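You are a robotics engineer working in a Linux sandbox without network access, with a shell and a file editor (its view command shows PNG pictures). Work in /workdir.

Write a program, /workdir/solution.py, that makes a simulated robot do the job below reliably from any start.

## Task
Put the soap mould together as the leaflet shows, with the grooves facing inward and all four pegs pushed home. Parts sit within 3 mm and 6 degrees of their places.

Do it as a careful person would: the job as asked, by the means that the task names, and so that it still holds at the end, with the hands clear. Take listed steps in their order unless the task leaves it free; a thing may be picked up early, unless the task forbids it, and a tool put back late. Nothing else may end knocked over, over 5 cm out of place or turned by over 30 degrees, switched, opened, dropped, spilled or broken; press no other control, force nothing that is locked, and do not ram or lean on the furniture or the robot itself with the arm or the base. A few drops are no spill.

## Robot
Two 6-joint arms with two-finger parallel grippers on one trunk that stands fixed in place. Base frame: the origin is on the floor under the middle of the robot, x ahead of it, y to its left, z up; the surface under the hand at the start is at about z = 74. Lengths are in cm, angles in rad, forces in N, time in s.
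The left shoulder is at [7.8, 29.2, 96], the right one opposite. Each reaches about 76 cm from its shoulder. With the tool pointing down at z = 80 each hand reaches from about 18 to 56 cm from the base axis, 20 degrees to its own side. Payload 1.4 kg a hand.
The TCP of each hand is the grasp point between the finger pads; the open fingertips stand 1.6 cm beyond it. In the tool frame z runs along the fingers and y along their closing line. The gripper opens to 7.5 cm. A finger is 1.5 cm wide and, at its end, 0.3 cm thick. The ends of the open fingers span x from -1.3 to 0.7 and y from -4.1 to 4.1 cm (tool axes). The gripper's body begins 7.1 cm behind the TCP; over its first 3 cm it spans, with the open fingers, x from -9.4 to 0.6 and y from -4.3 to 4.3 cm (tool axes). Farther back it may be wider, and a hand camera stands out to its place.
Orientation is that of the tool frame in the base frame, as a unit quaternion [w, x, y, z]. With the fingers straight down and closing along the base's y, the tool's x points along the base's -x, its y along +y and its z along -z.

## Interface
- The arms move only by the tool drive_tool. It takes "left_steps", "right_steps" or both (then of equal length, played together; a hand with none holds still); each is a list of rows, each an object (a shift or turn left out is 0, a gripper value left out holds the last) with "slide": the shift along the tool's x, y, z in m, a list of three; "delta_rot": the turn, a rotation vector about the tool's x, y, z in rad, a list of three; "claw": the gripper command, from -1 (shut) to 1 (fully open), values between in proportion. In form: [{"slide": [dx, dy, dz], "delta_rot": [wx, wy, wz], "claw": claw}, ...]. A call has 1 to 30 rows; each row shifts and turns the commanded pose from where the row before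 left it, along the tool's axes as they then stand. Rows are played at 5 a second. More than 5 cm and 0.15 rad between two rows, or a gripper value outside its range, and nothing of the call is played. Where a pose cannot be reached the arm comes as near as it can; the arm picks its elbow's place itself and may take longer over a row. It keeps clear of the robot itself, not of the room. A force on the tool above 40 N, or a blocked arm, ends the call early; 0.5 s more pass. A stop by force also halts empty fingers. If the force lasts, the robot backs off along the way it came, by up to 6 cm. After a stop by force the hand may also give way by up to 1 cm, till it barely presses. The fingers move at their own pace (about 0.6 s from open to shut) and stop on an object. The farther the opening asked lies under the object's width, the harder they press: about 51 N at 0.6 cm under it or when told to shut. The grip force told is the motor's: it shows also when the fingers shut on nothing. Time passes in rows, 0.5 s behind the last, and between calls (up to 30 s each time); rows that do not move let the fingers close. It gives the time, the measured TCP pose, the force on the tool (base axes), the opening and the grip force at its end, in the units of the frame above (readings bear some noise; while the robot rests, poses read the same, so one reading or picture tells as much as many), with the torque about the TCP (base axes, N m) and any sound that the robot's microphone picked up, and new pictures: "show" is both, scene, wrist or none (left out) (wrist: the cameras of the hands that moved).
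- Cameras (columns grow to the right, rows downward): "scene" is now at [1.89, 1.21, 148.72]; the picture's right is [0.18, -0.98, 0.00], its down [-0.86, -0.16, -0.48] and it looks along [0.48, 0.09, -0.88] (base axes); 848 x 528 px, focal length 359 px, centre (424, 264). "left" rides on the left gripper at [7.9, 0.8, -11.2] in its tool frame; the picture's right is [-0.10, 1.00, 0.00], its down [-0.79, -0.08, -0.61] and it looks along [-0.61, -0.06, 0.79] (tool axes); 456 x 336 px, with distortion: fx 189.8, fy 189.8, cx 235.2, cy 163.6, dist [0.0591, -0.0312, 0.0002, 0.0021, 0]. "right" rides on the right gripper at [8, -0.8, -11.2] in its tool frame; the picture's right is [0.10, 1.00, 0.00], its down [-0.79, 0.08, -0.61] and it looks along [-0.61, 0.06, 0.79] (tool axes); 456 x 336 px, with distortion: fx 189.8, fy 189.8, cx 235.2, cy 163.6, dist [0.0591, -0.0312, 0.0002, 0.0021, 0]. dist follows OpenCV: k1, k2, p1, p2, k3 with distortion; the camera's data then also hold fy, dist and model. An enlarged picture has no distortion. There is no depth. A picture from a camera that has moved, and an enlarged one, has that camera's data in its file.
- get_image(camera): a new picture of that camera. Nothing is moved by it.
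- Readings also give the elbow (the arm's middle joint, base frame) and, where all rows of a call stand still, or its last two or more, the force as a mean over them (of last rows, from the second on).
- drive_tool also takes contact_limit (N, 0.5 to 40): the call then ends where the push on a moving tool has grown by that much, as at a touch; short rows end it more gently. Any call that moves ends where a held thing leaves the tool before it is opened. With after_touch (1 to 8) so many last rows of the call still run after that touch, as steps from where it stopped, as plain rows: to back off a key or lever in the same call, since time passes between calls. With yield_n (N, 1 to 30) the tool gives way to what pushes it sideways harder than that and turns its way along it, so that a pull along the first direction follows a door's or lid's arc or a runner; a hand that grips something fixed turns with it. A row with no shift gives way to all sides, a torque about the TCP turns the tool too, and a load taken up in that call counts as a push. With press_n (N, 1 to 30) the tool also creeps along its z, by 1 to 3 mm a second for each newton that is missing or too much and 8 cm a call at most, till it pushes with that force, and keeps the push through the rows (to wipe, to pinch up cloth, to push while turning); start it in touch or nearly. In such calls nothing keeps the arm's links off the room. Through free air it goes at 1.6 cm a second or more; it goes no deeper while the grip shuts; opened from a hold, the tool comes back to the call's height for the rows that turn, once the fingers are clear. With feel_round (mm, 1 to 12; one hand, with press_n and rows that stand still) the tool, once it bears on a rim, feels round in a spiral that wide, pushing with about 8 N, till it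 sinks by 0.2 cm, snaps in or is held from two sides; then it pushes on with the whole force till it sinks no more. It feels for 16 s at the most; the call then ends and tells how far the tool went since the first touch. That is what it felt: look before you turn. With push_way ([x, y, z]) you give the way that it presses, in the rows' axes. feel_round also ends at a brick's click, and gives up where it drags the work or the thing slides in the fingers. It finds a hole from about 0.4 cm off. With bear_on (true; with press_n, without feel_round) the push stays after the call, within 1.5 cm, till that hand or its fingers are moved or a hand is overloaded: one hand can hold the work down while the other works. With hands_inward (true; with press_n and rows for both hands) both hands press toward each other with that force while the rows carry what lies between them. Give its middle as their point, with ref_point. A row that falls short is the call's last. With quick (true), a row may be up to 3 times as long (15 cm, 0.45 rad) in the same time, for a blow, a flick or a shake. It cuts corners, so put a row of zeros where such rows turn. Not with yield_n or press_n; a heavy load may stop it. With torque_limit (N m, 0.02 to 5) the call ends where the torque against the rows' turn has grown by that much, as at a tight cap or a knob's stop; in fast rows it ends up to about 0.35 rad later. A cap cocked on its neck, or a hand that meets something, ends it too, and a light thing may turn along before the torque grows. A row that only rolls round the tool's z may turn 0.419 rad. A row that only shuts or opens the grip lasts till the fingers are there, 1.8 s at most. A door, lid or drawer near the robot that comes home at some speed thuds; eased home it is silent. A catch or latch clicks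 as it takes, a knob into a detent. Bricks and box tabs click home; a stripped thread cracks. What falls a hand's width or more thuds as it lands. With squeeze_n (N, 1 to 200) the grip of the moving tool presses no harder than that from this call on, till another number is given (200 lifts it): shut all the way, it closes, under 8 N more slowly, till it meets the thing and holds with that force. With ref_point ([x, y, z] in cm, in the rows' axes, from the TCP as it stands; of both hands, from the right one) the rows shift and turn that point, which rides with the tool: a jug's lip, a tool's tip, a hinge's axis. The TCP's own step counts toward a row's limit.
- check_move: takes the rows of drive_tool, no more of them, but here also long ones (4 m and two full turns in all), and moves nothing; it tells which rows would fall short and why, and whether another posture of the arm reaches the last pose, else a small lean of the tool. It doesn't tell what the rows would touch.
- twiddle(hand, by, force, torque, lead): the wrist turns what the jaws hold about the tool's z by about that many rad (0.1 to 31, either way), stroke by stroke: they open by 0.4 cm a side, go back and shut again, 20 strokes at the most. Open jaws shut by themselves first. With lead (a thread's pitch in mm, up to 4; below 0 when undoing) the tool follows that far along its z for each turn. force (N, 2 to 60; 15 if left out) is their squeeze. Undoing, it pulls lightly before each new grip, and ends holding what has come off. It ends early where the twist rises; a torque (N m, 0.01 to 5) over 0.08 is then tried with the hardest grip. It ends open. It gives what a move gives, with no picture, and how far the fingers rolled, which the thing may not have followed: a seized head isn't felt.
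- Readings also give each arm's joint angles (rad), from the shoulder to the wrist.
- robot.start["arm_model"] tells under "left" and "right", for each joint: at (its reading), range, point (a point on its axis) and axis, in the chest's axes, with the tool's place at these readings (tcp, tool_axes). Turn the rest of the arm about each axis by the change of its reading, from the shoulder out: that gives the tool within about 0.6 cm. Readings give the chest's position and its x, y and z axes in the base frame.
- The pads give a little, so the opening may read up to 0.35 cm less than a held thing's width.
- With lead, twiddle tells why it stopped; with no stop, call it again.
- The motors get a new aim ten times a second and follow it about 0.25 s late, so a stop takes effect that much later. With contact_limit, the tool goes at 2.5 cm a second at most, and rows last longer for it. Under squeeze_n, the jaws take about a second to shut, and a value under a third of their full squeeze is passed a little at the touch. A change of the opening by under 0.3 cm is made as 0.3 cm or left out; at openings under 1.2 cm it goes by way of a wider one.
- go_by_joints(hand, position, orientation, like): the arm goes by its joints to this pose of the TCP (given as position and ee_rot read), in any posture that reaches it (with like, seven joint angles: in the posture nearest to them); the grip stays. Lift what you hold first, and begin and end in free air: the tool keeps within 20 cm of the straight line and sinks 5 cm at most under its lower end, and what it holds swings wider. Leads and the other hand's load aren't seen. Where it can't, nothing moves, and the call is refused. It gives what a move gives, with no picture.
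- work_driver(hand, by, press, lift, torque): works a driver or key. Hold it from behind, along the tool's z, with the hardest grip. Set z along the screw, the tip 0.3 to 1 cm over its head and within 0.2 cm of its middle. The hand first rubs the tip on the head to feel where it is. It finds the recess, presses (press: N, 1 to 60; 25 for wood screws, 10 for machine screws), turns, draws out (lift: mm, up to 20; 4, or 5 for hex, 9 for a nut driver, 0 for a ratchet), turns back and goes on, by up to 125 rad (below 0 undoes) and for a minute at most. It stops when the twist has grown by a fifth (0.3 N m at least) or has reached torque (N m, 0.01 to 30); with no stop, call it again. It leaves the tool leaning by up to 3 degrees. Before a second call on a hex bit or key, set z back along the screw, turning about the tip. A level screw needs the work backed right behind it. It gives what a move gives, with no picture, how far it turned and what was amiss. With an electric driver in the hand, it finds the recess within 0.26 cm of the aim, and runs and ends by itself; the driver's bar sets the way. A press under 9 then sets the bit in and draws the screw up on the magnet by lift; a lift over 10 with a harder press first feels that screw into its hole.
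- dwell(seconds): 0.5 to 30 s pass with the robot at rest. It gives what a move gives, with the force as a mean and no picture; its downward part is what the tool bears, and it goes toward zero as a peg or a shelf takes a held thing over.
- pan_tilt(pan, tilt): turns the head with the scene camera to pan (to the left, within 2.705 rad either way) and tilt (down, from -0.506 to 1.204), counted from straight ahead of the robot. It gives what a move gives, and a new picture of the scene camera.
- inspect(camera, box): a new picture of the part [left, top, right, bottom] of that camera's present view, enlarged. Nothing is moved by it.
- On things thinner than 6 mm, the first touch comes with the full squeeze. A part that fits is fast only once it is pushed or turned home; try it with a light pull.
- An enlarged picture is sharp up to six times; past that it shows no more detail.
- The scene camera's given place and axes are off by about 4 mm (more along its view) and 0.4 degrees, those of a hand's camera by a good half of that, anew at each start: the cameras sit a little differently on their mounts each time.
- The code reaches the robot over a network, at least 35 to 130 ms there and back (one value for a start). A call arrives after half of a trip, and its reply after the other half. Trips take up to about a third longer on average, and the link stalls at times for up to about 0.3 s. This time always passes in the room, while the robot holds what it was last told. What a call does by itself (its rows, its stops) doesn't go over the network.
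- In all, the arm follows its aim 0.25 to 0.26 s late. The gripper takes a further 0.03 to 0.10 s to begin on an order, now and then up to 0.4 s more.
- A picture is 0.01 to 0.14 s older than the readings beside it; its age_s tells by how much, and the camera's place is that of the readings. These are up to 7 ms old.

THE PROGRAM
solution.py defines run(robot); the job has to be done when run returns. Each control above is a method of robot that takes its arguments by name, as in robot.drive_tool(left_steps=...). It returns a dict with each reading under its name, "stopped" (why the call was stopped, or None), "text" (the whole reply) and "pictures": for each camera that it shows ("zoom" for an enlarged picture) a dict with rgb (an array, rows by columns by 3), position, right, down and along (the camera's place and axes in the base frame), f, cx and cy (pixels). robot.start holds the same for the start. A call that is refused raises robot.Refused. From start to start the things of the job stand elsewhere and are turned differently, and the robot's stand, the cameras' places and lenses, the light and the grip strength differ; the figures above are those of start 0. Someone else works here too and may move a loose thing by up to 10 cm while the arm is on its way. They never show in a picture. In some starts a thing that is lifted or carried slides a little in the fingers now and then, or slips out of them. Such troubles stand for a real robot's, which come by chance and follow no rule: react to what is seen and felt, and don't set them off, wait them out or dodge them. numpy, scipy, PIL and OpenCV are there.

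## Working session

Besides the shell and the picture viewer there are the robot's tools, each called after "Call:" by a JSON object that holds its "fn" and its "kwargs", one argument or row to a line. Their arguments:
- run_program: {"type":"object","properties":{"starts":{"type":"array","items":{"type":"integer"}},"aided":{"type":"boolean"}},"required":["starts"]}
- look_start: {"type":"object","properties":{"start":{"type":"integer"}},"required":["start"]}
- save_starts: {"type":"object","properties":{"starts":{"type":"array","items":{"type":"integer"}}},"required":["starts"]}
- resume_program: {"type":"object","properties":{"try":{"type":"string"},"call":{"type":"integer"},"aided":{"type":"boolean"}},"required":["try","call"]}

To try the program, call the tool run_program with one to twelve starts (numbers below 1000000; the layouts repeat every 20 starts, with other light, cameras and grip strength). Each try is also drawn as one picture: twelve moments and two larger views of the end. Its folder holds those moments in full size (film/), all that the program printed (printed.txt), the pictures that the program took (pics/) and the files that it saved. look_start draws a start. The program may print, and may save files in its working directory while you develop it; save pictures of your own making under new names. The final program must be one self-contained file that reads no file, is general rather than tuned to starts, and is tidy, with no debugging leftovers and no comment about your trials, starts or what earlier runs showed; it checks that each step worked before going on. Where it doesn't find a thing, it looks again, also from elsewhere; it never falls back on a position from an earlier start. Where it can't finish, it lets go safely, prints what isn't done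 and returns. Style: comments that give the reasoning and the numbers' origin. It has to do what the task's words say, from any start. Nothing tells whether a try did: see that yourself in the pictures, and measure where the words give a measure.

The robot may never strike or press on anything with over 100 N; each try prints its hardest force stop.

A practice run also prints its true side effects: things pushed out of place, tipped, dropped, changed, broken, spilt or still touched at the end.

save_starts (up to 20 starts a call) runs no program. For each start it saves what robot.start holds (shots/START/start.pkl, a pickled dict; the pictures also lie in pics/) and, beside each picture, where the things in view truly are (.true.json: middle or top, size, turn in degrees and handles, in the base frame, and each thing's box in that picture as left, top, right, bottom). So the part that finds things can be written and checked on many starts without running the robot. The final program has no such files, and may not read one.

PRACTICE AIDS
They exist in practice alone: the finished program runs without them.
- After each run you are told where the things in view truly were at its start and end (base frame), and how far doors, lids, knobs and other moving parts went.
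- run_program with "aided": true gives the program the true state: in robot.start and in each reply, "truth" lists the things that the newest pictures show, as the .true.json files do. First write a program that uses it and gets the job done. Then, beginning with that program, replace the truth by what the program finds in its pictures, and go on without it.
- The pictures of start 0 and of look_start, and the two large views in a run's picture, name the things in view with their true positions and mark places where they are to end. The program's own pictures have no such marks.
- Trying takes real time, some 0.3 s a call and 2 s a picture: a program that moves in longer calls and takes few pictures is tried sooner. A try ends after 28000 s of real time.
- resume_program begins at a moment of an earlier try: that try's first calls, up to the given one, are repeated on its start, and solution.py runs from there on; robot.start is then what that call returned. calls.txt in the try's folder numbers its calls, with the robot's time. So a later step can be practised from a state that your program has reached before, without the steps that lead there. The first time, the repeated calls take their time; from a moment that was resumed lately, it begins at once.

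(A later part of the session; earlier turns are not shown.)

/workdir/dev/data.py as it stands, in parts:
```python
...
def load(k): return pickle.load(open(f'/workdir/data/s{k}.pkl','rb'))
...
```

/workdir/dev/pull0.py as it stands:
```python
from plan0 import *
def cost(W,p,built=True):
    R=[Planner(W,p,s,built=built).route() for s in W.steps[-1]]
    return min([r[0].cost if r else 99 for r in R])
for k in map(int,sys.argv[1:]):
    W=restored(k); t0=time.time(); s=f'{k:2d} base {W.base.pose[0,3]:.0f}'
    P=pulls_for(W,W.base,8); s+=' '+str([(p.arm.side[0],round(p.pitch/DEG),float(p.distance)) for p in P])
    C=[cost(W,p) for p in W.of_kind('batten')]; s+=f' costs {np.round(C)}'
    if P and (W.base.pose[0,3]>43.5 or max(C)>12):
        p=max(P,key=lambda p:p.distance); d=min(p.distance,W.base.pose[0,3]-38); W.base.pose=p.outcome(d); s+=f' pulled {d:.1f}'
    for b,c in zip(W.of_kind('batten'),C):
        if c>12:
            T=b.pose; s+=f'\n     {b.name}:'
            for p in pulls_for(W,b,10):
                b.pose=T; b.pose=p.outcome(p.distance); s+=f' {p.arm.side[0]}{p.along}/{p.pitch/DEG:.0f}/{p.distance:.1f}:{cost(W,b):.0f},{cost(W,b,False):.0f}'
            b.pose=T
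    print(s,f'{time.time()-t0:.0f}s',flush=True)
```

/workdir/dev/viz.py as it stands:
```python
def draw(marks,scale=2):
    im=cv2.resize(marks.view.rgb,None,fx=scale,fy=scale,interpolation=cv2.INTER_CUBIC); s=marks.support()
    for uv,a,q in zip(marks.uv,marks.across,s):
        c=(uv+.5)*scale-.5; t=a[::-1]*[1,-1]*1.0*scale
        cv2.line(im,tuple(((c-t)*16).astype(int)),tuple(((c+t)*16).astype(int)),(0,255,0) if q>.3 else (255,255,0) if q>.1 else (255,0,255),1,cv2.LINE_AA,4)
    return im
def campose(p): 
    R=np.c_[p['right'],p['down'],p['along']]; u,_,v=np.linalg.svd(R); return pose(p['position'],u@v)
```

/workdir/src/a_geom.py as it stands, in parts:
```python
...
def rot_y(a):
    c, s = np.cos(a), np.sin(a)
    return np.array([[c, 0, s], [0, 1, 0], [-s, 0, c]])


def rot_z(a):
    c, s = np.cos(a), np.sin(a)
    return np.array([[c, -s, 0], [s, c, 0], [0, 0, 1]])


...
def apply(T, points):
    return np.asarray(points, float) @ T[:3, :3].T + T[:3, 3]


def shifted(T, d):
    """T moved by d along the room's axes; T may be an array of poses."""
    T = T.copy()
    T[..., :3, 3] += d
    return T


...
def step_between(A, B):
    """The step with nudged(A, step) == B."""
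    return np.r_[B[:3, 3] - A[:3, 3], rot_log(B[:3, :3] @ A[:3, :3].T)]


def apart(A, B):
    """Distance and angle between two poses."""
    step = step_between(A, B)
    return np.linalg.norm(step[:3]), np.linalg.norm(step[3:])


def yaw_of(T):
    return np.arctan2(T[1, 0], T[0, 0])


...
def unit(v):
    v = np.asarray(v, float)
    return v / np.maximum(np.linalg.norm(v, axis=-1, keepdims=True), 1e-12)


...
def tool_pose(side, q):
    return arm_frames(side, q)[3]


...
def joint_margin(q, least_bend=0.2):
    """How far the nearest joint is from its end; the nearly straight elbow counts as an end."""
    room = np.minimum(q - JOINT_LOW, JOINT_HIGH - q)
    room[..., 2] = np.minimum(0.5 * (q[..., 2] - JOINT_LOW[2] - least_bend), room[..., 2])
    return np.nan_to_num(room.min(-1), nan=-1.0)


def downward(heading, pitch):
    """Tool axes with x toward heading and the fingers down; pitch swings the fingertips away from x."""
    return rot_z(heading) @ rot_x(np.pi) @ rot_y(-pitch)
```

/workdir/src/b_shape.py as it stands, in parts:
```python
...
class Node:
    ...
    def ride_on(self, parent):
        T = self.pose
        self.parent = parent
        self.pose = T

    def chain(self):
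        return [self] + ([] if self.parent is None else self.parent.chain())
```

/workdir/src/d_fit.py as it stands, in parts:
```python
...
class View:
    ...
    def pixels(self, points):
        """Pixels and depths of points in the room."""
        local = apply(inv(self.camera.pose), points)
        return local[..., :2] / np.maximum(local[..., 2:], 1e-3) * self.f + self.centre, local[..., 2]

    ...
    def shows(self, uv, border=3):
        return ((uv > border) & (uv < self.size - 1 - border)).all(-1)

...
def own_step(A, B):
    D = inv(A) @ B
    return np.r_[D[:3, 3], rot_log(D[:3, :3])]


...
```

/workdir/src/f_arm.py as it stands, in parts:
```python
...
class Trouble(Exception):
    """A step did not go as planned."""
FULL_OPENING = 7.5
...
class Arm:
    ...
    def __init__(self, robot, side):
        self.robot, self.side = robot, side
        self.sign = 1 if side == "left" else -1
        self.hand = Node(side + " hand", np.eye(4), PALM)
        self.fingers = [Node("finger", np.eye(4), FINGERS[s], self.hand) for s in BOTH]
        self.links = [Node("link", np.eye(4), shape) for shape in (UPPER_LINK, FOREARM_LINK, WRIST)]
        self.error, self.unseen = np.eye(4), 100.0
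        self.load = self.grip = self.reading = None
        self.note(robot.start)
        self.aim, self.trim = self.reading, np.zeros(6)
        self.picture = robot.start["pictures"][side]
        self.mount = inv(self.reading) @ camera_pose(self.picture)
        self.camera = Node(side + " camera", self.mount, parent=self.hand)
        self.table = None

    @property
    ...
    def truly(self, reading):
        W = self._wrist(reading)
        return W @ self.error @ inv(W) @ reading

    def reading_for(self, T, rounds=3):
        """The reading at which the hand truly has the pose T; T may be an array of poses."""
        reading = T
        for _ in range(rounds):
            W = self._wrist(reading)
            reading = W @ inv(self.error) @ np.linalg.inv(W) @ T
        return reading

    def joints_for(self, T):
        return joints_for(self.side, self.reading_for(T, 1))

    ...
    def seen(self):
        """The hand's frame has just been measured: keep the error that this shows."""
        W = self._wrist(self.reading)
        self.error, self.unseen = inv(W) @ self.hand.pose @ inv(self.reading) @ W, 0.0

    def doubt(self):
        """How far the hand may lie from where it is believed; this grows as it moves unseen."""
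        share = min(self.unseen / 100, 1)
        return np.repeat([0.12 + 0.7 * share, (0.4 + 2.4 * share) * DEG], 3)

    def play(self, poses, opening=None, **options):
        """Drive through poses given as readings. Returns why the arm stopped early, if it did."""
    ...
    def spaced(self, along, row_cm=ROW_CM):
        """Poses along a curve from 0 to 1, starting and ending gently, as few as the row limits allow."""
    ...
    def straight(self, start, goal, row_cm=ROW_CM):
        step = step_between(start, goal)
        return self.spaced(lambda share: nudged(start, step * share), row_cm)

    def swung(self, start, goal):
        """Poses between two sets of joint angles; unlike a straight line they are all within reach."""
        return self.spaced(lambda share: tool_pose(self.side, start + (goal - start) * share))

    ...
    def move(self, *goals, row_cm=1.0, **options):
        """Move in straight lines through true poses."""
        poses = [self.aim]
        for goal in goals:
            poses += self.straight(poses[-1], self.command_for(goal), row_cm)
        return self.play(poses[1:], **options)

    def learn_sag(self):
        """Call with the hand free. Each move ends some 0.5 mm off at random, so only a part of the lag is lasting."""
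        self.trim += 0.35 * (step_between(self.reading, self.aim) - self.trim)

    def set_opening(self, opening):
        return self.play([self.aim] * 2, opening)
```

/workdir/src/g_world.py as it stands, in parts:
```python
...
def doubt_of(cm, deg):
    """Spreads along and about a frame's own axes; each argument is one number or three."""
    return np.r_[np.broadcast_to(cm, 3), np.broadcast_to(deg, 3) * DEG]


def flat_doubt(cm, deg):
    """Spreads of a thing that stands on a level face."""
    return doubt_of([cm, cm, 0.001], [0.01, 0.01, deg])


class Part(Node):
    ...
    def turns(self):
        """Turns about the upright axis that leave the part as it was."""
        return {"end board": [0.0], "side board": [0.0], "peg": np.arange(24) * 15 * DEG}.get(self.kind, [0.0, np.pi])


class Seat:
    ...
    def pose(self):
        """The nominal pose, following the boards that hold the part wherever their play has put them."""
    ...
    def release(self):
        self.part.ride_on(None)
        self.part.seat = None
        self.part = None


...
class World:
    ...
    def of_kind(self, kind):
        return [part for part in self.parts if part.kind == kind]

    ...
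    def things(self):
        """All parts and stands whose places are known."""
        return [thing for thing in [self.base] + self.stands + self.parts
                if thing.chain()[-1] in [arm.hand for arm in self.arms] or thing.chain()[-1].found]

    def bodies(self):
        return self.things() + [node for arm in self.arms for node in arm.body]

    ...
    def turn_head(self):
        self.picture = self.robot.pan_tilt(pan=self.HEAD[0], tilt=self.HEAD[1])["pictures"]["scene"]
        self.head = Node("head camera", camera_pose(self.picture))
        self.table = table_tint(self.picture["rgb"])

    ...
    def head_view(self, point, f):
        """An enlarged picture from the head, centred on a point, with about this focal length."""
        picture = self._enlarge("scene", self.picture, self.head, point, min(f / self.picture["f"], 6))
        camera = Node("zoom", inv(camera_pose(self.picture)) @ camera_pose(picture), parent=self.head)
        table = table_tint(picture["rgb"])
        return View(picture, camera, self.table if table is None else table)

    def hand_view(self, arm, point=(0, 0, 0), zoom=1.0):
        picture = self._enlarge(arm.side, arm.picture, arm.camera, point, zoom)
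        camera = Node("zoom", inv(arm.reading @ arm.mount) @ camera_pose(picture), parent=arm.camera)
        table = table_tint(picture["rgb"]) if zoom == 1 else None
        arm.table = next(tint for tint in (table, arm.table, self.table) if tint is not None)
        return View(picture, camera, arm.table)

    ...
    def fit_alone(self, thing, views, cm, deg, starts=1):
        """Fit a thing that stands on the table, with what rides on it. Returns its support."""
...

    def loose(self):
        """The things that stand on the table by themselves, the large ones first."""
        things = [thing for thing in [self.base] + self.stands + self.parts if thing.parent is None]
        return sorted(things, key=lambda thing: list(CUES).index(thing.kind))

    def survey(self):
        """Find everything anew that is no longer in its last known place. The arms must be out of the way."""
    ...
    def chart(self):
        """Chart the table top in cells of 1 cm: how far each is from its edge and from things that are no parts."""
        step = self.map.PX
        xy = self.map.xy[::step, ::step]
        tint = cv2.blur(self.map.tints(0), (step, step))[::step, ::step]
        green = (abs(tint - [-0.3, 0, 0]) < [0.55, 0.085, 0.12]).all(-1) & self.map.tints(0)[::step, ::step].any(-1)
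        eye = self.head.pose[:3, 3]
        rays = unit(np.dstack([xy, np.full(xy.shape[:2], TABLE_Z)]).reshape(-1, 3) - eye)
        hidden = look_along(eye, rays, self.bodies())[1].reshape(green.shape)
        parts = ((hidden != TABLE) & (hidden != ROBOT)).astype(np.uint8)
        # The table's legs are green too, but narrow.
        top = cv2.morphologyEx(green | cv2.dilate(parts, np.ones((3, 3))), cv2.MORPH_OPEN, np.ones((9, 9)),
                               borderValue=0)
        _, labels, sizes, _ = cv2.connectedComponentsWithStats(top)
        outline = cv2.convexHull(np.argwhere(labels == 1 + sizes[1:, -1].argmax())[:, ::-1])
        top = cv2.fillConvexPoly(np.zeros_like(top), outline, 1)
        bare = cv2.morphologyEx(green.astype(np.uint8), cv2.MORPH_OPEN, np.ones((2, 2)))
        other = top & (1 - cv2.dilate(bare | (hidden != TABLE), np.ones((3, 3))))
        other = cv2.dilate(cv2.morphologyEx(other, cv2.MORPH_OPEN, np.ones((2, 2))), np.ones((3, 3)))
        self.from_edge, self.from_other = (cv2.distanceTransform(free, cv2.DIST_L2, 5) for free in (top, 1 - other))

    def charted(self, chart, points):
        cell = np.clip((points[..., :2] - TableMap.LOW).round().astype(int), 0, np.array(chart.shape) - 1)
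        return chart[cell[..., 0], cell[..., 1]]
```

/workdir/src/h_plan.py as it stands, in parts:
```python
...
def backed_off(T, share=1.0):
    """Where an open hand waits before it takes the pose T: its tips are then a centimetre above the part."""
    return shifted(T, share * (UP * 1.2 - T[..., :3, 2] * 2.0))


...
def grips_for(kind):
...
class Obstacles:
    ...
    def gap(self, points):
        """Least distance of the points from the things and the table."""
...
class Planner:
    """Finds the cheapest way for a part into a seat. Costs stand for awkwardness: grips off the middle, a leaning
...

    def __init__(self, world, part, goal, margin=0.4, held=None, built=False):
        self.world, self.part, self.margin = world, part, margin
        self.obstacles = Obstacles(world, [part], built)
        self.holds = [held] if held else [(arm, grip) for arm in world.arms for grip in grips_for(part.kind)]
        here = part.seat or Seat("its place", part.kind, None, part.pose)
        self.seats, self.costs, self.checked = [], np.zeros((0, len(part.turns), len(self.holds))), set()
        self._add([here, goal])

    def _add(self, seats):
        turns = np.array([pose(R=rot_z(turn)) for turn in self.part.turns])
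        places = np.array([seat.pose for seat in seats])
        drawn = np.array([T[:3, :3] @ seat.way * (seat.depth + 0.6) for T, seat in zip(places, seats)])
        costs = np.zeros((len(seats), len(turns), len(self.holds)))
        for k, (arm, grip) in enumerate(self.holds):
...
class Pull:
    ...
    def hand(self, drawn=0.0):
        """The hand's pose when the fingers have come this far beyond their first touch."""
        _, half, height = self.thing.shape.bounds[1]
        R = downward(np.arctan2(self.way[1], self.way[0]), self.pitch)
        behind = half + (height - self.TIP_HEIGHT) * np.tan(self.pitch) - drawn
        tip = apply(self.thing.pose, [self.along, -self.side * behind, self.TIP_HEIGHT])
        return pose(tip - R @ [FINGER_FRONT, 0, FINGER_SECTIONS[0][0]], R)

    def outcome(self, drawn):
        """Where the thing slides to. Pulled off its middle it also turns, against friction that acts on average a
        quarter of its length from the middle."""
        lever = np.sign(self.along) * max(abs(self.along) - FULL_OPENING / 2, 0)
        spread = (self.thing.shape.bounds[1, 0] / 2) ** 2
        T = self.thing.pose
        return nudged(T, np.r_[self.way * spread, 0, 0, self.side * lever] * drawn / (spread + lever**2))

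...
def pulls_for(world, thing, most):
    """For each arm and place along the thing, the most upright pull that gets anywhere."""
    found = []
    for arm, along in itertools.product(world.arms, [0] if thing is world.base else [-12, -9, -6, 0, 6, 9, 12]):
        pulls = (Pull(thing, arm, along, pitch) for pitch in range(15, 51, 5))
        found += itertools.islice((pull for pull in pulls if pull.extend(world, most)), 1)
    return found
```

View /tmp/lay.png

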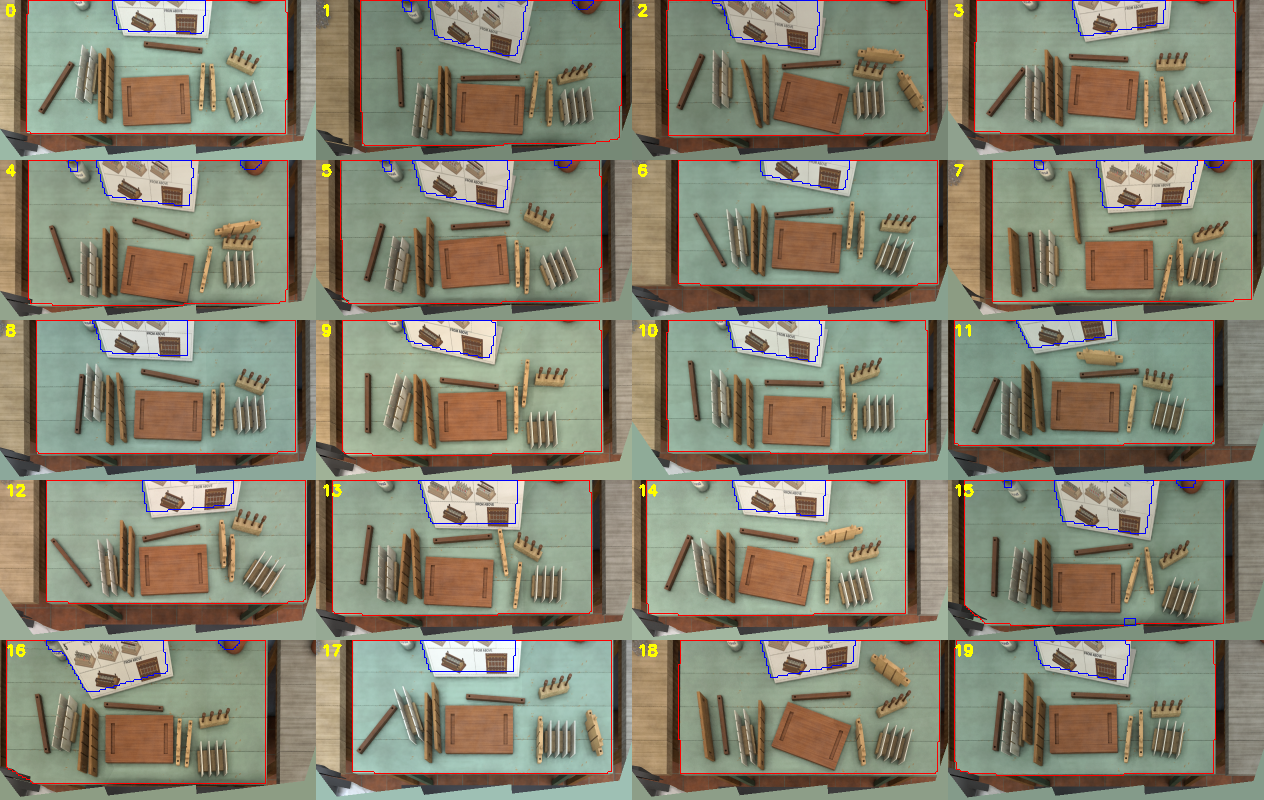

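```bash
cd /workdir && python - <<'EOF'
def sub(path, a, b):
    s=open(path).read(); assert s.count(a)==1, (path, a, s.count(a)); open(path,'w').write(s.replace(a,b))
sub('src/g_world.py','''        bare = cv2.morphologyEx(green.astype(np.uint8), cv2.MORPH_OPEN, np.ones((2, 2)))
        other = top & (1 - cv2.dilate(bare | (hidden != TABLE), np.ones((3, 3))))
        other = cv2.dilate(cv2.morphologyEx(other, cv2.MORPH_OPEN, np.ones((2, 2))), np.ones((3, 3)))
''','''        bare = cv2.medianBlur(green.astype(np.uint8), 3)
        other = top & (1 - cv2.dilate(bare | (hidden != TABLE), np.ones((3, 3))))
        other = cv2.dilate(cv2.medianBlur(other, 3), np.ones((3, 3)))
''')
# planner: a part that is already in a hand
sub('src/h_plan.py','''    def __init__(self, world, part, goal, margin=0.4, held=None, built=False):
        self.world, self.part, self.margin = world, part, margin
''','''    def __init__(self, world, part, goal, margin=0.4, built=False):
        self.world, self.part, self.margin = world, part, margin
''')
sub('src/h_plan.py','''        self.holds = [held] if held else [(arm, grip) for arm in world.arms for grip in grips_for(part.kind)]
''','''        self.holds = [(arm, grip) for arm in world.arms for grip in grips_for(part.kind)]
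''')
sub('src/h_plan.py','''        self._add([here, goal])
''','''        self._add([here, goal])
        for k, (arm, grip) in enumerate(self.holds):
            if arm.load is part and arm.grip is grip:
                self.costs[0] = np.inf
                self.costs[0, 0, k] = 0
                self.checked.add((0, 0, k))
''')
EOF
cat > src/i_hands.py <<'EOF'
# ---------------------------------------------------------------------------
# Handling: travelling, taking a part, and bringing it into a seat by sight.
# ---------------------------------------------------------------------------

class Handling:
    SAFE_Z = TABLE_Z + 11.2     # the pegs of the finished mould end 9.2 cm above the table
    PARKED = np.array([1.35, 0.1, 1.7, 1.3, 0, 0])      # swung outward, out of the head camera's view
    TRIES = 14                  # at getting a part past a rim that it catches on

    def __init__(self, world):
        self.world, self.parked, self.wary = world, set(), True

    # -- travelling ---------------------------------------------------------

    @staticmethod
    def outline(arm):
        """Corners of the hand and its load, in the hand's frame."""
        nodes = [arm.hand] + arm.fingers + [arm.load] * (arm.load is not None)
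        return np.vstack([apply(inv(arm.hand.pose) @ node.pose, node.shape.vertices) for node in nodes])

    def raised(self, arm, T, outline):
        """The reading for T lifted straight up to the safe height, or as far as the arm reaches."""
        rises = np.linspace(max(self.SAFE_Z - apply(T, outline)[:, 2].min(), 0), 0, 25)
        poses = arm.reading_for(shifted(np.tile(T, (len(rises), 1, 1)), np.outer(rises, UP)))
        margin = joint_margin(joints_for(arm.side, poses), least_bend=0.12)
        if margin.max() < -0.02:
            raise Trouble(f"a pose is out of the {arm.side} arm's reach")
        return poses[(margin >= min(0.02, margin.max())).argmax()]

    def travel(self, arm, goal, opening=None):
        """Go up and swing over everything on the table, to stop above the goal."""
        for other in self.world.arms:
            if other is not arm:
                self.park(other)
        self.parked.discard(arm)
        self._swing(arm, goal, opening)

    def park(self, arm):
        if arm not in self.parked:
            self._swing(arm, arm.truly(tool_pose(arm.side, self.PARKED * [arm.sign, 1, 1, 1, 1, 1])), None)
            self.parked.add(arm)

    def _swing(self, arm, goal, opening):
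        outline, world = self.outline(arm), self.world
        ends = [self.raised(arm, T, outline) for T in (arm.hand.pose, goal)]
        first, last = (joints_for(arm.side, T) for T in ends)

        def between(share, lift, fold):
            # Turning the shoulder lifts the hand even at full stretch; bending the elbow draws it in.
            q = first + (last - first) * share + np.array([0, -lift, 0, 0, 0, 0]) \
                + fold * np.sin(np.pi * share) * np.array([0, -0.55, 1, -0.45, 0, 0])
            return np.clip(q, JOINT_LOW + 0.01, JOINT_HIGH - 0.01)

        def clear(lift, fold):
            points = np.array([apply(arm.truly(tool_pose(arm.side, between(share, lift, fold))), outline)
                               for share in np.linspace(0, 1, 13)])
            low = points[2:-2][points[2:-2, :, 2] < TABLE_Z + 30]
            return points[..., 2].min() > self.SAFE_Z - 0.4, world.charted(world.from_other, low).min(initial=9) > 0

        for fold in (0, 0.35, 0.7):
            lift = next((lift for lift in np.arange(0, 0.4, 0.025) if clear(lift, fold)[0]), 0.4)
            if clear(lift, fold)[1]:
                break
        poses = arm.straight(arm.aim, ends[0], 2.5)
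        if lift:
            poses += arm.swung(first, between(0, lift, fold))
        poses += arm.spaced(lambda share: tool_pose(arm.side, between(share, lift, fold)))
        if lift:
            poses += arm.swung(between(1, lift, fold), last)
        self.check(arm, arm.play(poses, opening))
        self.check_free(arm)

    @staticmethod
    def check(arm, stopped):
        if arm.load is not None and arm.gap < arm.grip.width - 0.42:
            raise Trouble(f"the {arm.load.name} is no longer in the {arm.side} hand")
        if stopped:
            raise Trouble(f"the {arm.side} arm stopped: {stopped}")

    @staticmethod
    def check_free(arm):
        """A free hand comes to rest within about a centimetre of its command."""
        distance, angle = apart(arm.aim, arm.reading)
        if distance > 1.8 or angle > 6 * DEG:
            raise Trouble(f"something holds the {arm.side} hand back")

    def go(self, arm, *goals, row_cm=1.5):
        """A straight move through free air."""
        short = apart(arm.hand.pose, goals[-1])[0] < 1
        self.check(arm, arm.move(*goals, row_cm=row_cm))
        self.check_free(arm)
        if short:
            arm.learn_sag()

    # -- looking ------------------------------------------------------------

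    def look(self, arm, middle, doubts, close_ups=(), head_f=1300):
        """Measure the hand, and the frames in doubts, with the hand's camera and the head's."""
        world = self.world
        views = [world.hand_view(arm)]
        views += [world.hand_view(arm, point, 2.2) for point in close_ups
                  if views[0].shows(views[0].pixels(point)[0], -15)]
        views.append(world.head_view(middle, head_f))
        near = [thing for thing in world.things() if thing.shape.gap(apply(inv(thing.pose), [middle]))[0] < 18]
        starts = 40 if arm.unseen > 15 else 10
        before = {node: node.local for node in [arm.hand, *doubts]}
        fit = Fit(views, near, world.bodies(), {arm.hand: arm.doubt(), **doubts}, starts, rounds=4)
        # Someone may have moved a thing. Right after a survey only those that are measured are held to this.
        for thing in near:
            support, count = fit.support(thing)
            if thing in doubts and support < 0.2 or self.wary and count > 40 and support < 0.12:
                log("missing", thing.name, support, count, fit)
                for node, local in before.items():
                    node.local = local
                raise Trouble(f"the {thing.name} is not where it was")
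        arm.seen()
        return fit

    def look_at(self, arm, thing, cm=0.12, deg=0.6):
        """Measure the hand against a thing that is not held."""
        root = thing.chain()[-1]
        doubts = {root: flat_doubt(cm, deg)}
        if thing is not root:
            doubts[thing] = doubt_of([0.1, 0.06, 0.06], [2, 0.3, 0.4] if thing.kind != "peg" else [1, 1, 0.01])
        return self.look(arm, apply(thing.pose, thing.shape.bounds.mean(0)), doubts)

    def look_at_load(self, arm, seat, slid=0.1):
        """Measure the load against the seat."""
        part = arm.load
        doubts = {part: doubt_of([slid, 0.04, slid], [0.5, 8 * slid, 0.4])}
        if part.kind == "peg" or arm.grip.rough:
            doubts = {part: doubt_of(slid, 10 * slid)}
        if seat.parent is not None:
            doubts[seat.parent] = flat_doubt(0.12, 0.4)
        for holder in seat.holders:
            holder.part.pose = holder.nominal
            doubts[holder.part] = doubt_of([0.07, 0.07, 0.001], [0.3, 0.01, 0.2])
        reach = 0.9 * part.shape.bounds[1, 0]
        ends = [apply(part.pose, [s * reach, 0, 1]) for s in (BOTH if reach > 1 else [0])]
        return self.look(arm, apply(part.pose, [0, 0, 1]), doubts, ends, head_f=60000 / (2 * reach + 14))

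    def get_acquainted(self, arm):
        """First look over the base: how far off the readings are, and where the camera truly sits on the hand."""
        world, root = self.world, ARM_ROOT[arm.side]
        toward = world.base.pose[:3, 3] + [0, arm.sign * 12, 0] - root
        out = unit(toward * [1, 1, 0])
        place = root * [1, 1, 0] + out * min(toward @ out, 42) + UP * TABLE_Z
        for opening in (FULL_OPENING, 4.0, 6.0):
            self.travel(arm, pose(place, downward(np.arctan2(-out[1], -out[0]), 10 * DEG)), opening)
            self.look(arm, place, {})
            seen_at = arm.camera.pose
            view = world.hand_view(arm, arm.hand.pose[:3, 3], 2.2)
            arm.camera.local = arm.mount
            fit = Fit([view], arm.fingers, world.bodies(), {arm.camera: doubt_of(0.25, 0.15)}, starts=40, rounds=4)
            log("mount", own_step(arm.mount, arm.camera.local), *fit.support(), fit)
            arm.hand.pose = seen_at @ inv(arm.camera.local)
            arm.seen()
            if fit.support()[0] > 0.33:
                break
        arm.acquainted = True

    # -- taking -------------------------------------------------------------

    def come_down(self, arm, thing, goal, opening):
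        """Bring the empty hand over a thing and then down to the pose goal(), which follows that thing."""
        self.travel(arm, backed_off(goal()), opening)
        self.look_at(arm, thing, 0.3, 1)
        for _ in range(3):
            self.go(arm, backed_off(goal()), row_cm=2.5)
            self.look_at(arm, thing)
            distance, angle = apart(backed_off(goal()), arm.hand.pose)
            if distance < 0.6 and angle < 2 * DEG:
                break
        for _ in range(3):
            self.go(arm, goal(), row_cm=1.0)
            self.look_at(arm, thing)
            distance, angle = apart(goal(), arm.hand.pose)
            if distance < 0.25 and angle < 1 * DEG:
                break

    def take(self, hop):
        arm, part, grip = hop.arm, hop.part, hop.grip

        def goal():
            return part.pose @ pose(R=rot_z(hop.start)) @ grip.pose

        self.come_down(arm, part, goal, grip.opening)
        off = own_step(goal(), arm.hand.pose)
        arm.set_opening(0)
        if abs(arm.gap - grip.width + 0.1) > 0.35:
            raise Trouble(f"the fingers closed to {arm.gap:.1f} cm on the {part.name}")
        seat = part.seat
        if seat is not None:
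            seat.release()
        # The pads centre the part and turn it parallel to themselves.
        part.ride_on(arm.hand)
        part.local = inv(grip.pose @ pose(off[:3] * [1, 0, 1], rot_y(off[4])))
        arm.load, arm.grip = part, grip
        way, depth = (UP, 0.0) if seat is None else (seat.pose[:3, :3] @ seat.way, seat.depth)
        self.go(arm, shifted(arm.hand.pose, way * (depth + 0.8)), row_cm=0.8)

    def pull(self, pull, distance):
        """Draw a thing nearer by about that far and find out where it has got to."""
        arm, thing = pull.arm, pull.thing
        self.come_down(arm, thing, lambda: pull.hand(-pull.BEHIND), FULL_OPENING)
        touch, command, drawn = pull.hand(), pull.hand(-pull.BEHIND), -pull.BEHIND
        while drawn < distance - 0.4:
            # The wrist gives way, which lifts the fingertips; each step makes up for that.
            off = step_between(touch, arm.hand.pose)[:3]
            command = shifted(command, pull.way * min(distance - drawn, 1.2) - UP * 0.7 * off[2])
            self.check(arm, arm.move(command, row_cm=0.6))
            drawn = step_between(touch, arm.hand.pose)[:3] @ pull.way
            log("pulled", drawn, off[2], arm.force)
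            if apart(command, arm.hand.pose)[0] > 6:
                break
        free = pull.hand(drawn - pull.BEHIND)
        thing.pose = pull.outcome(max(drawn, 0))
        self.go(arm, shifted(free, UP * 0.3), backed_off(free))
        self.world.refind(thing, 1.0, 5)

    # -- placing ------------------------------------------------------------

    def put(self, hop):
        arm, part, seat = hop.arm, hop.part, hop.seat
        turn = pose(R=rot_z(hop.turn))
        sideways = not seat.way[2]

        def at(out, aside=(0, 0, 0)):
            """The hand's pose with the load that far short of home."""
            return seat.pose @ pose(seat.way * out + aside) @ turn @ inv(part.local)

        # Side boards and pegs come down a little outside of what they have to pass.
        wide = np.array([0, -0.8 if sideways else -0.3 * (part.kind == "peg" and bool(seat.holders)), 0])
        entry = seat.depth + 0.3
        self.travel(arm, at(entry, wide + UP))
        self.look_at_load(arm, seat, slid=0.3)
        self.go(arm, at(entry, wide + UP * (0.4 if sideways or wide.any() else 0.7)), row_cm=2.5)
        self.look_at_load(arm, seat)
        try:
            self.work_in(arm, seat, at, sideways)
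        except Trouble:
            if arm.gap > arm.grip.width - 0.42:
                arm.move(at(entry + 0.5))
            raise
        self.let_go(arm, seat)

    def work_in(self, arm, seat, at, sideways):
        """Move the load home in stages. The fits are about as close as the arm's scatter, so a part often catches on
        a rim; it is then drawn back and tried again a little to one side."""
        part = arm.load
        reach = 7.4 if part.kind == "end board" else part.shape.bounds[1, 0]

        def short_by():
            """How far the farther end of the load is from home."""
            ends = apply(inv(seat.pose) @ part.pose, [[-reach, 0, 0], [reach, 0, 0]])
            return (ends @ seat.way).max()

        # The arm yields 1 cm to 25 N from below but to 2.5 N from the side; `give` makes a firm, harmless push.
        # Stages of 1.56 times that also meet the second rim of a short divider, half way down, with that push.
        give = 1.5 if sideways else 0.55
        stages = [seat.depth + 0.3] + list(np.arange(seat.depth - give, 0.2, -1.56 * give)) + [-0.6 * give]
        if not sideways and 0 < seat.depth < stages[-2] + 0.01:
            stages.insert(1, 0.05)
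        hover = UP * 0.05 * sideways    # a side board slides more easily just off the base
        across = np.array([[1, 0, 0], np.cross(seat.way, [1, 0, 0]) * (0.5 if sideways else 1)])
        stage, misses, aside = 1, 0, np.zeros(3)
        if seat.depth:
            self.go(arm, at(stages[0], hover * 3), row_cm=0.5)
            self.look_at_load(arm, seat)
        while stage < len(stages):
            last = stage == len(stages) - 1
            self.check(arm, arm.move(at(stages[stage], aside + hover), row_cm=0.6 * give))
            allowed = 0.17 if last else stages[stage] + 0.6 * give
            if last or stage == 1 or short_by() > allowed:
                self.look_at_load(arm, seat)
            log("stage", stage, stages[stage], "short", short_by(), own_step(at(stages[stage]), arm.hand.pose), arm.force)
            if short_by() <= allowed:
                stage, aside = stage + 1, np.zeros(3)
                continue
            misses += 1
            if misses > self.TRIES:
                raise Trouble(f"the {part.name} does not go into its seat")
            # The tries spread out like the seeds of a sunflower. Inside the seat it takes more to shift the part.
            radius = 0.045 * np.sqrt(misses - 1) * (1 if stage == 1 else 3)
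            aside = radius * np.array([np.cos(2.4 * misses), np.sin(2.4 * misses)]) @ across
            self.check(arm, arm.move(at(max(stages[stage - 1], min(short_by(), seat.depth) + 0.3), aside + hover),
                                     row_cm=give))
            if stage == 1:
                arm.learn_sag()

    def let_go(self, arm, seat):
        part, grip = arm.load, arm.grip
        # The push is taken off first, or the hand would spring on when the fingers open.
        self.check(arm, arm.move(shifted(arm.hand.pose, seat.pose[:3, :3] @ seat.way * -0.05)))
        arm.set_opening(grip.opening)
        arm.load = None
        turn = min(part.turns, key=lambda turn: apart(seat.pose @ pose(R=rot_z(turn)), part.pose)[1])
        place = seat.pose @ pose(R=rot_z(turn))
        part.ride_on(None)
        if seat.parent is None:
            part.pose = pose([*part.pose[:2, 3], place[2, 3]], rot_z(yaw_of(part.pose)))
        else:
            part.pose = place
            seat.take(part)
        self.go(arm, backed_off(arm.hand.pose), row_cm=1.0)
        self.look_at(arm, part, *((0.3, 1.5) if seat.parent is None else ()))
        log("let go", part.name, own_step(place, part.pose))
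EOF
cat > src/j_job.py <<'EOF'
# ---------------------------------------------------------------------------
# The job: the leaflet's steps in their order, and what to do when one fails.
# ---------------------------------------------------------------------------

class Job:
    PATIENCE = 12           # troubles put up with before the job is given up
    BASE_X = 38, 43.5       # with its middle this far ahead, both side boards are in easy reach
    AWKWARD = 12.5          # a batten's route that costs more is worth a pull

    def __init__(self, robot):
        self.robot, self.world = robot, World(robot)
        self.hands = Handling(self.world)
        self.surveyed = self.arranged = False
        self.pulls = collections.Counter()
        self.busy_with = None

    def open_seats(self):
        """The empty seats of the first step that is not finished."""
        empty = ([seat for seat in step if seat.part is None] for step in self.world.steps)
        return next((seats for seats in empty if seats), [])

    def run(self):
        troubles = 0
        while troubles <= self.PATIENCE:
            try:
                if self.advance():
                    return
            except (Trouble, self.robot.Refused) as trouble:
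                print("Trouble:", trouble)
                log("TROUBLE", trouble)
                troubles += 1
                self.surveyed = False
        self.give_up()

    def advance(self):
        """Do the next thing. Returns whether the mould is finished."""
        world, hands = self.world, self.hands
        log(self)
        strangers = [arm for arm in world.arms if not arm.acquainted]
        if not self.surveyed:
            self.take_stock()
        elif strangers:
            hands.get_acquainted(strangers[0])
        elif not self.arranged:
            self.arranged = not self.arrange()
        elif self.open_seats():
            self.next_hop()
            hands.wary = True
        else:
            self.take_stock()
            return not self.open_seats()
        return False

    def take_stock(self):
        """Get the hands out of the way and see where everything is."""
        world, hands = self.world, self.hands
        for arm in world.arms:
            if arm.load is not None and arm.gap < arm.grip.width - 0.42:
                arm.load.ride_on(None)
                arm.load.found, arm.load = False, None
            if arm.load is None and arm not in hands.parked and arm.gap < 2:
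                arm.set_opening(2)
            hands.park(arm)
        if world.head is None:
            world.turn_head()
        world.survey()
        self.surveyed, hands.wary = True, False
        if not world.base.found:
            raise Trouble("the base does not show")

    # -- bringing things within reach -----------------------------------------

    def batten_cost(self, batten):
        routes = [Planner(self.world, batten, seat, built=True).route(relays=False)
                  for seat in self.world.steps[-1] if seat.part is None]
        return min([route[0].cost for route in routes if route], default=99)

    def pull_batten(self, batten):
        """Pull a batten to where it is easier to take. Returns whether there was such a pull."""
        here, rated = batten.pose, []
        for pull in pulls_for(self.world, batten, 9) if self.pulls[batten] < 3 else []:
            # The outcome is not certain, so it is rated a centimetre early too.
            costs = []
            for place in [pull.outcome(pull.distance - early) for early in (0, 1)]:
                batten.pose = place
                costs.append(self.batten_cost(batten))
            batten.pose = here
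            rated.append((np.mean(costs) + pull.pitch * 3 - pull.distance / 10, pull))
        cost, pull = min(rated, key=lambda found: found[0], default=(99, None))
        if cost < 60:
            log("PULL", batten.name, pull.arm.side, pull.along, pull.pitch / DEG, pull.distance, cost)
            self.pulls[batten] += 1
            self.hands.pull(pull, pull.distance)
        return cost < 60

    def arrange(self):
        """Pull the base or a batten nearer while the mould is not yet in the way. Returns whether one was pulled."""
        world = self.world
        awkward = [part for part in world.of_kind("batten") if part.found and self.batten_cost(part) > self.AWKWARD]
        ahead = world.base.pose[0, 3]
        if self.pulls[world.base] < 2 and (ahead > self.BASE_X[1] or awkward and not self.pulls):
            pull = max(pulls_for(world, world.base, min(ahead - self.BASE_X[0], 8)), default=None,
                       key=lambda pull: pull.distance - pull.pitch)
            if pull is not None:
                log("PULL base", pull.arm.side, pull.pitch / DEG, pull.distance)
                self.pulls[world.base] += 1
                self.hands.pull(pull, pull.distance)
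                return True
        return any(self.pull_batten(batten) for batten in awkward)

    # -- mounting -------------------------------------------------------------

    def next_hop(self):
        world, seats = self.world, self.open_seats()
        held = [arm.load for arm in world.arms if arm.load is not None]
        if self.busy_with is not None and self.busy_with[1].part is None and self.busy_with[0] in world.things():
            parts, seats = [self.busy_with[0]], [self.busy_with[1]]
        else:
            parts = held or [part for part in world.of_kind(seats[0].kind)
                             if part in world.things() and part.parent is not world.base]
        # The seat that is hardest to serve comes first, while the others are still free to set a part down in.
        best = [min(filter(None, (Planner(world, part, seat).route() for part in parts)),
                    key=lambda route: route[0].cost, default=None) for seat in seats]
        route = max(filter(None, best), key=lambda route: route[0].cost, default=None)
        if route is None:
            self.busy_with = None
            if seats[0].kind == "batten" and not held and any(self.pull_batten(part) for part in parts):
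                return
            raise Trouble(f"no {seats[0].kind} can be brought to its place")
        hop = route[0]
        log("HOP", hop.part.name, hop.arm.side, hop.grip.name, "->", hop.seat.name, hop.cost, len(route))
        self.busy_with = hop.part, route[-1].seat
        if not held:
            self.hands.take(hop)
        self.hands.put(hop)

    def give_up(self):
        print("Not done:", ", ".join(seat.name for step in self.world.steps for seat in step if seat.part is None))


def run(robot):
    Job(robot).run()
EOF
python - <<'EOF'
def sub(path, a, b):
    s=open(path).read(); assert s.count(a)==1, (path, a, s.count(a)); open(path,'w').write(s.replace(a,b))
sub('/workdir/src/f_arm.py','''        self.table = None
''','''        self.table, self.acquainted = None, False
''')
sub('/workdir/src/g_world.py','''    def loose(self):''','''    def refind(self, thing, cm, deg):
        """Find a thing that has been shifted by hand to about its present pose."""
        views = [self.head_view(thing.pose[:3, 3], 1100)]
        if self.fit_alone(thing, views, cm, deg, starts=60) < self.BORNE_OUT:
            raise Trouble(f"the {thing.name} is not where it should have slid to")

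    def loose(self):''')
sub('/workdir/src/i_hands.py','''        if not sideways and 0 < seat.depth < stages[-2] + 0.01:
            stages.insert(1, 0.05)
''','')
sub('/workdir/src/i_hands.py','list(np.arange(seat.depth - give, 0.2, -1.56 * give))','list(np.arange(seat.depth - give, 0, -1.56 * give))')
EOF
cat > dev/hooks.py <<'EOF'
# dev only: logging, picture saving and state saving, wrapped round the program's classes
import time as _time, pickle as _pickle, traceback as _tb, os as _os
_T0=_time.time(); _LOG=open('log.txt','w'); _N=[0]; _CALLS=[0]; _STOP=[None]
def _f(x):
    if isinstance(x,Fit): return _save(x)
    if isinstance(x,np.ndarray):
        if x.shape==(6,): return '['+' '.join(f'{v:5.2f}' for v in x[:3])+' |'+' '.join(f'{v:4.1f}' for v in x[3:]/DEG)+']'
        return '['+' '.join(f'{v:.2f}' for v in x.ravel())+']'
    if isinstance(x,(float,np.floating)): return f'{x:.2f}'
    return str(x)
class _Stop(BaseException): pass
class _P(_pickle.Pickler):
    def persistent_id(self,o):
        if isinstance(o,_Robot): return ('robot',)
        if isinstance(o,TableMap): return ('none',)
        if isinstance(o,Shape): return ('shape',next(k for k,v in _shapes().items() if v is o))
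        if isinstance(o,Grip): return ('grip',)+next((k,i) for k in SHAPES if k not in ('base',) and 'rack' not in k and 'block' not in k for i,g in enumerate(grips_for(k)) if g is o)
def _shapes(): return {**SHAPES,**FINGERS,'palm':PALM,'w':WRIST,'f':FOREARM_LINK,'u':UPPER_LINK}
def _load(path,robot):
    class U(_pickle.Unpickler):
        def persistent_load(self,p): return robot if p[0]=='robot' else None if p[0]=='none' else _shapes()[p[1]] if p[0]=='shape' else grips_for(p[1])[p[2]]
    return U(open(path,'rb')).load()
def log(*a):
    if len(a)==1 and isinstance(a[0],Job):
        _P(open(f'state_{_CALLS[0]}.pkl','wb')).dump(a[0]); a=('STATE',_CALLS[0],'open',[s.name for s in a[0].open_seats()][:1],len(a[0].open_seats()))
        print(f'{_time.time()-_T0:4.0f}',*map(_f,a),file=_LOG,flush=True)
        if _os.path.exists('/workdir/STOP') or _STOP[0] and a[3] and a[3][0].startswith(_STOP[0]): raise _Stop
        return
    print(f'{_time.time()-_T0:4.0f}',*map(_f,a),file=_LOG,flush=True)
def _save(fit):
    _N[0]+=1
    ims=[draw(m,1) for m in fit.marks]; H=max(i.shape[0] for i in ims); left=np.zeros((max(H,338*len(ims[:-1])),460,3),np.uint8)
    for j,i in enumerate(ims[:-1]): left[338*j:338*j+i.shape[0],:i.shape[1]]=i[:,:460]
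    right=np.zeros((left.shape[0],852,3),np.uint8); right[:ims[-1].shape[0],:ims[-1].shape[1]]=ims[-1]
    cv2.imwrite(f'look{_N[0]:03d}.jpg',np.hstack([left,right])[:,:,::-1],[1,85])
    return f'look {_N[0]}'
_look=Handling.look
def _look2(self,arm,middle,doubts,*a,**k):
    before={n:n.local for n in [arm.hand]+list(doubts)}; un=arm.unseen
    fit=_look(self,arm,middle,doubts,*a,**k)
    first=next(iter(doubts),None); low=min([(fit.support(p)[0],p.name) for p in fit.parts if fit.support(p)[1]>40],default=(1,''))
    log('  ',fit,f'{arm.side[0]} un {un:.0f} sup',' '.join(f'{fit.support(view=v)[0]:.2f}' for v in fit.views),f'low {low[0]:.2f}','hand',own_step(before[arm.hand],arm.hand.local),
        *([first.name,own_step(before[first],first.local),f'{fit.support(first)[0]:.2f}' if first in fit.parts else ''] if first else []))
    return fit
Handling.look=_look2
_play=Arm.play
def _play2(self,poses,opening=None,**k):
    r0=self.reading; s=_play(self,poses,opening,**k)
    log(f'   move {self.side[0]} {len(poses)}',*([f'open {opening:.1f}'] if opening is not None else []),f'gap {self.gap:.2f}','by',step_between(r0,poses[-1])[:3],'lag',step_between(poses[-1],self.reading),'F',self.force.round(0).astype(int).tolist(),s or '')
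    return s
Arm.play=_play2
class _Robot:
    def __init__(s,r): s._r=r; s.start=r.start; s.Refused=r.Refused
    def __getattr__(s,n):
        def call(**k):
            _CALLS[0]+=1; r=getattr(s._r,n)(**k)
            for key in r:
                if any(w in key for w in ('sound','heard','microphone')): log('   SOUND',key,r[key])
            return r
        return call
def dev_run(robot,resume,stop=None):
    R=_Robot(robot); _STOP[0]=stop
    try:
        if resume:
            job=_load('/workdir/'+resume,R); _CALLS[0]=int(resume.split('_')[-1][:-4])
        else: job=Job(R)
        job.run()
    except _Stop: print('stopped on purpose')
    except Exception: log(_tb.format_exc()); raise
    log('END',_CALLS[0])
EOF
cat > dev/build.py <<'EOF'
import glob,re,sys
def source(final):
    s='\n\n'.join(open(f).read().rstrip('\n')+'\n' for f in sorted(glob.glob('/workdir/src/[a-z]_*.py')))
    if final: s=''.join(l for l in s.splitlines(True) if not l.lstrip().startswith('log('))
    return s
if __name__=='__main__':
    a=sys.argv[1:]+[None,None]
    if a[0]=='final': open('/workdir/solution.py','w').write(source(True))
    else:
        # usage: build.py [state file|-] [stop at kind]; the program text is embedded so that later edits do not affect queued tries
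        text=source(False)+'\n'+open('/workdir/dev/viz.py').read().split('def campose')[0]+open('/workdir/dev/hooks.py').read()
        open('/workdir/dev/prog.py','w').write(text)
        open('/workdir/solution.py','w').write("import sys,types\nprog=sys.modules['prog']=types.ModuleType('prog')\nexec(compile(%r,'/workdir/dev/prog.py','exec'),prog.__dict__)\ndef run(robot): prog.dev_run(robot,%r,%r)\n"%(text,None if a[0]=='-' else a[0],a[1]))
EOF
cd dev; (python pull0.py 0 2 3 6 8 9 10 11 > /tmp/p0.txt 2>&1 & python pull0.py 12 13 14 17 18 19 > /tmp/p1.txt 2>&1; wait; cat /tmp/p0.txt /tmp/p1.txt); cd ..; python dev/build.py - 'long'; grep -n "Refused" -r start0 2>/dev/null | head
```

```text
 0 base 41 [('l', 15, 4.0)] costs [ 6. 99.] pulled 2.9
     batten 2: l0/50/2.0:99,99 l6/50/3.0:99,99 l9/50/3.5:99,99 8s
 2 base 40 [('l', 20, 1.0), ('r', 25, 1.0)] costs [6. 8.] 0s
 3 base 45 [('l', 15, 7.0)] costs [ 5. 99.] pulled 6.8
     batten 2: l-12/40/8.0:5,5 l-9/35/7.0:5,5 l-6/35/7.5:5,5 l0/30/10.0:5,5 l6/30/7.0:4,4 l9/30/6.0:5,5 l12/30/5.5:5,5 5s
 6 base 48 [('l', 30, 6.5)] costs [ 4. 99.] pulled 6.5
     batten 2: l6/40/5.0:6,6 l9/35/5.0:6,6 l12/35/5.5:6,6 3s
 8 base 43 [('l', 20, 6.5)] costs [ 4. 20.] pulled 5.4
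     batten 2: l-6/40/6.0:8,7 l0/40/9.0:5,5 l6/35/9.0:4,4 l9/35/8.5:5,5 l12/40/9.5:5,5 r-12/40/6.5:11,7 5s
 9 base 43 [('l', 15, 7.0)] costs [ 5. 99.] pulled 4.9
     batten 2: l-12/30/4.0:8,8 l-9/30/4.0:6,6 l-6/25/4.0:5,5 l0/25/6.0:4,4 l6/25/7.0:4,4 l9/25/6.5:4,4 l12/25/7.0:4,4 5s
10 base 41 [('l', 15, 4.0)] costs [ 5. 99.] pulled 2.7
     batten 2: l-12/40/6.0:99,7 l-9/35/5.0:9,8 l-6/35/5.5:5,5 l0/30/8.0:99,99 l6/25/5.0:4,4 l9/25/5.0:4,4 l12/25/5.5:5,5 10s
11 base 48 [('l', 20, 7.0)] costs [99 99] pulled 7.0
     batten 1: l9/35/1.0:99,99 l12/30/3.5:8,8
     batten 2: l0/40/7.0:6,6 l6/35/6.0:5,5 l9/30/6.0:5,5 l12/30/6.5:5,5 6s
12 base 46 [('l', 25, 4.0)] costs [13.  4.] pulled 4.0
     batten 1: l6/35/4.5:6,6 l9/35/4.0:7,6 l12/30/5.0:8,6 3s
13 base 40 [('l', 15, 4.0)] costs [ 7. 99.] pulled 2.1
     batten 2: l9/40/5.5:4,4 l12/40/6.0:5,5 2s
14 base 43 [('l', 15, 5.0)] costs [99 99] pulled 5.0
     batten 1: l6/30/2.0:7,7 l9/25/10.0:4,4 l12/25/10.0:4,4
     batten 2: l-12/30/8.0:5,5 l-9/30/7.0:5,5 l-6/30/7.5:4,4 l0/30/10.0:4,4 l6/30/8.0:4,4 l9/35/7.5:5,5 l12/35/2.5:99,99 9s
17 base 46 [('l', 20, 8.0)] costs [99.  5.] pulled 8.0
     batten 1: l0/40/9.5:5,5 l6/35/7.5:5,5 l9/35/7.0:5,5 l12/30/8.0:5,5 r-12/35/8.0:6,6 r-9/40/7.0:6,6 4s
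18 base 43 [('l', 25, 2.0), ('r', 30, 2.0)] costs [ 4. 99.] pulled 2.0
     batten 2: l9/40/2.0:99,10 l12/35/2.5:99,9 r-12/40/10.0:5,5 r-9/40/10.0:6,5 r-6/40/10.0:5,5 6s
19 base 47 [('l', 15, 8.0)] costs [ 6. 99.] pulled 8.0
     batten 2: l-9/40/8.0:5,5 l-6/40/7.0:7,7 l0/40/9.0:4,4 l6/30/8.0:4,4 l9/30/7.5:5,5 l12/30/8.5:5,5 4s
```

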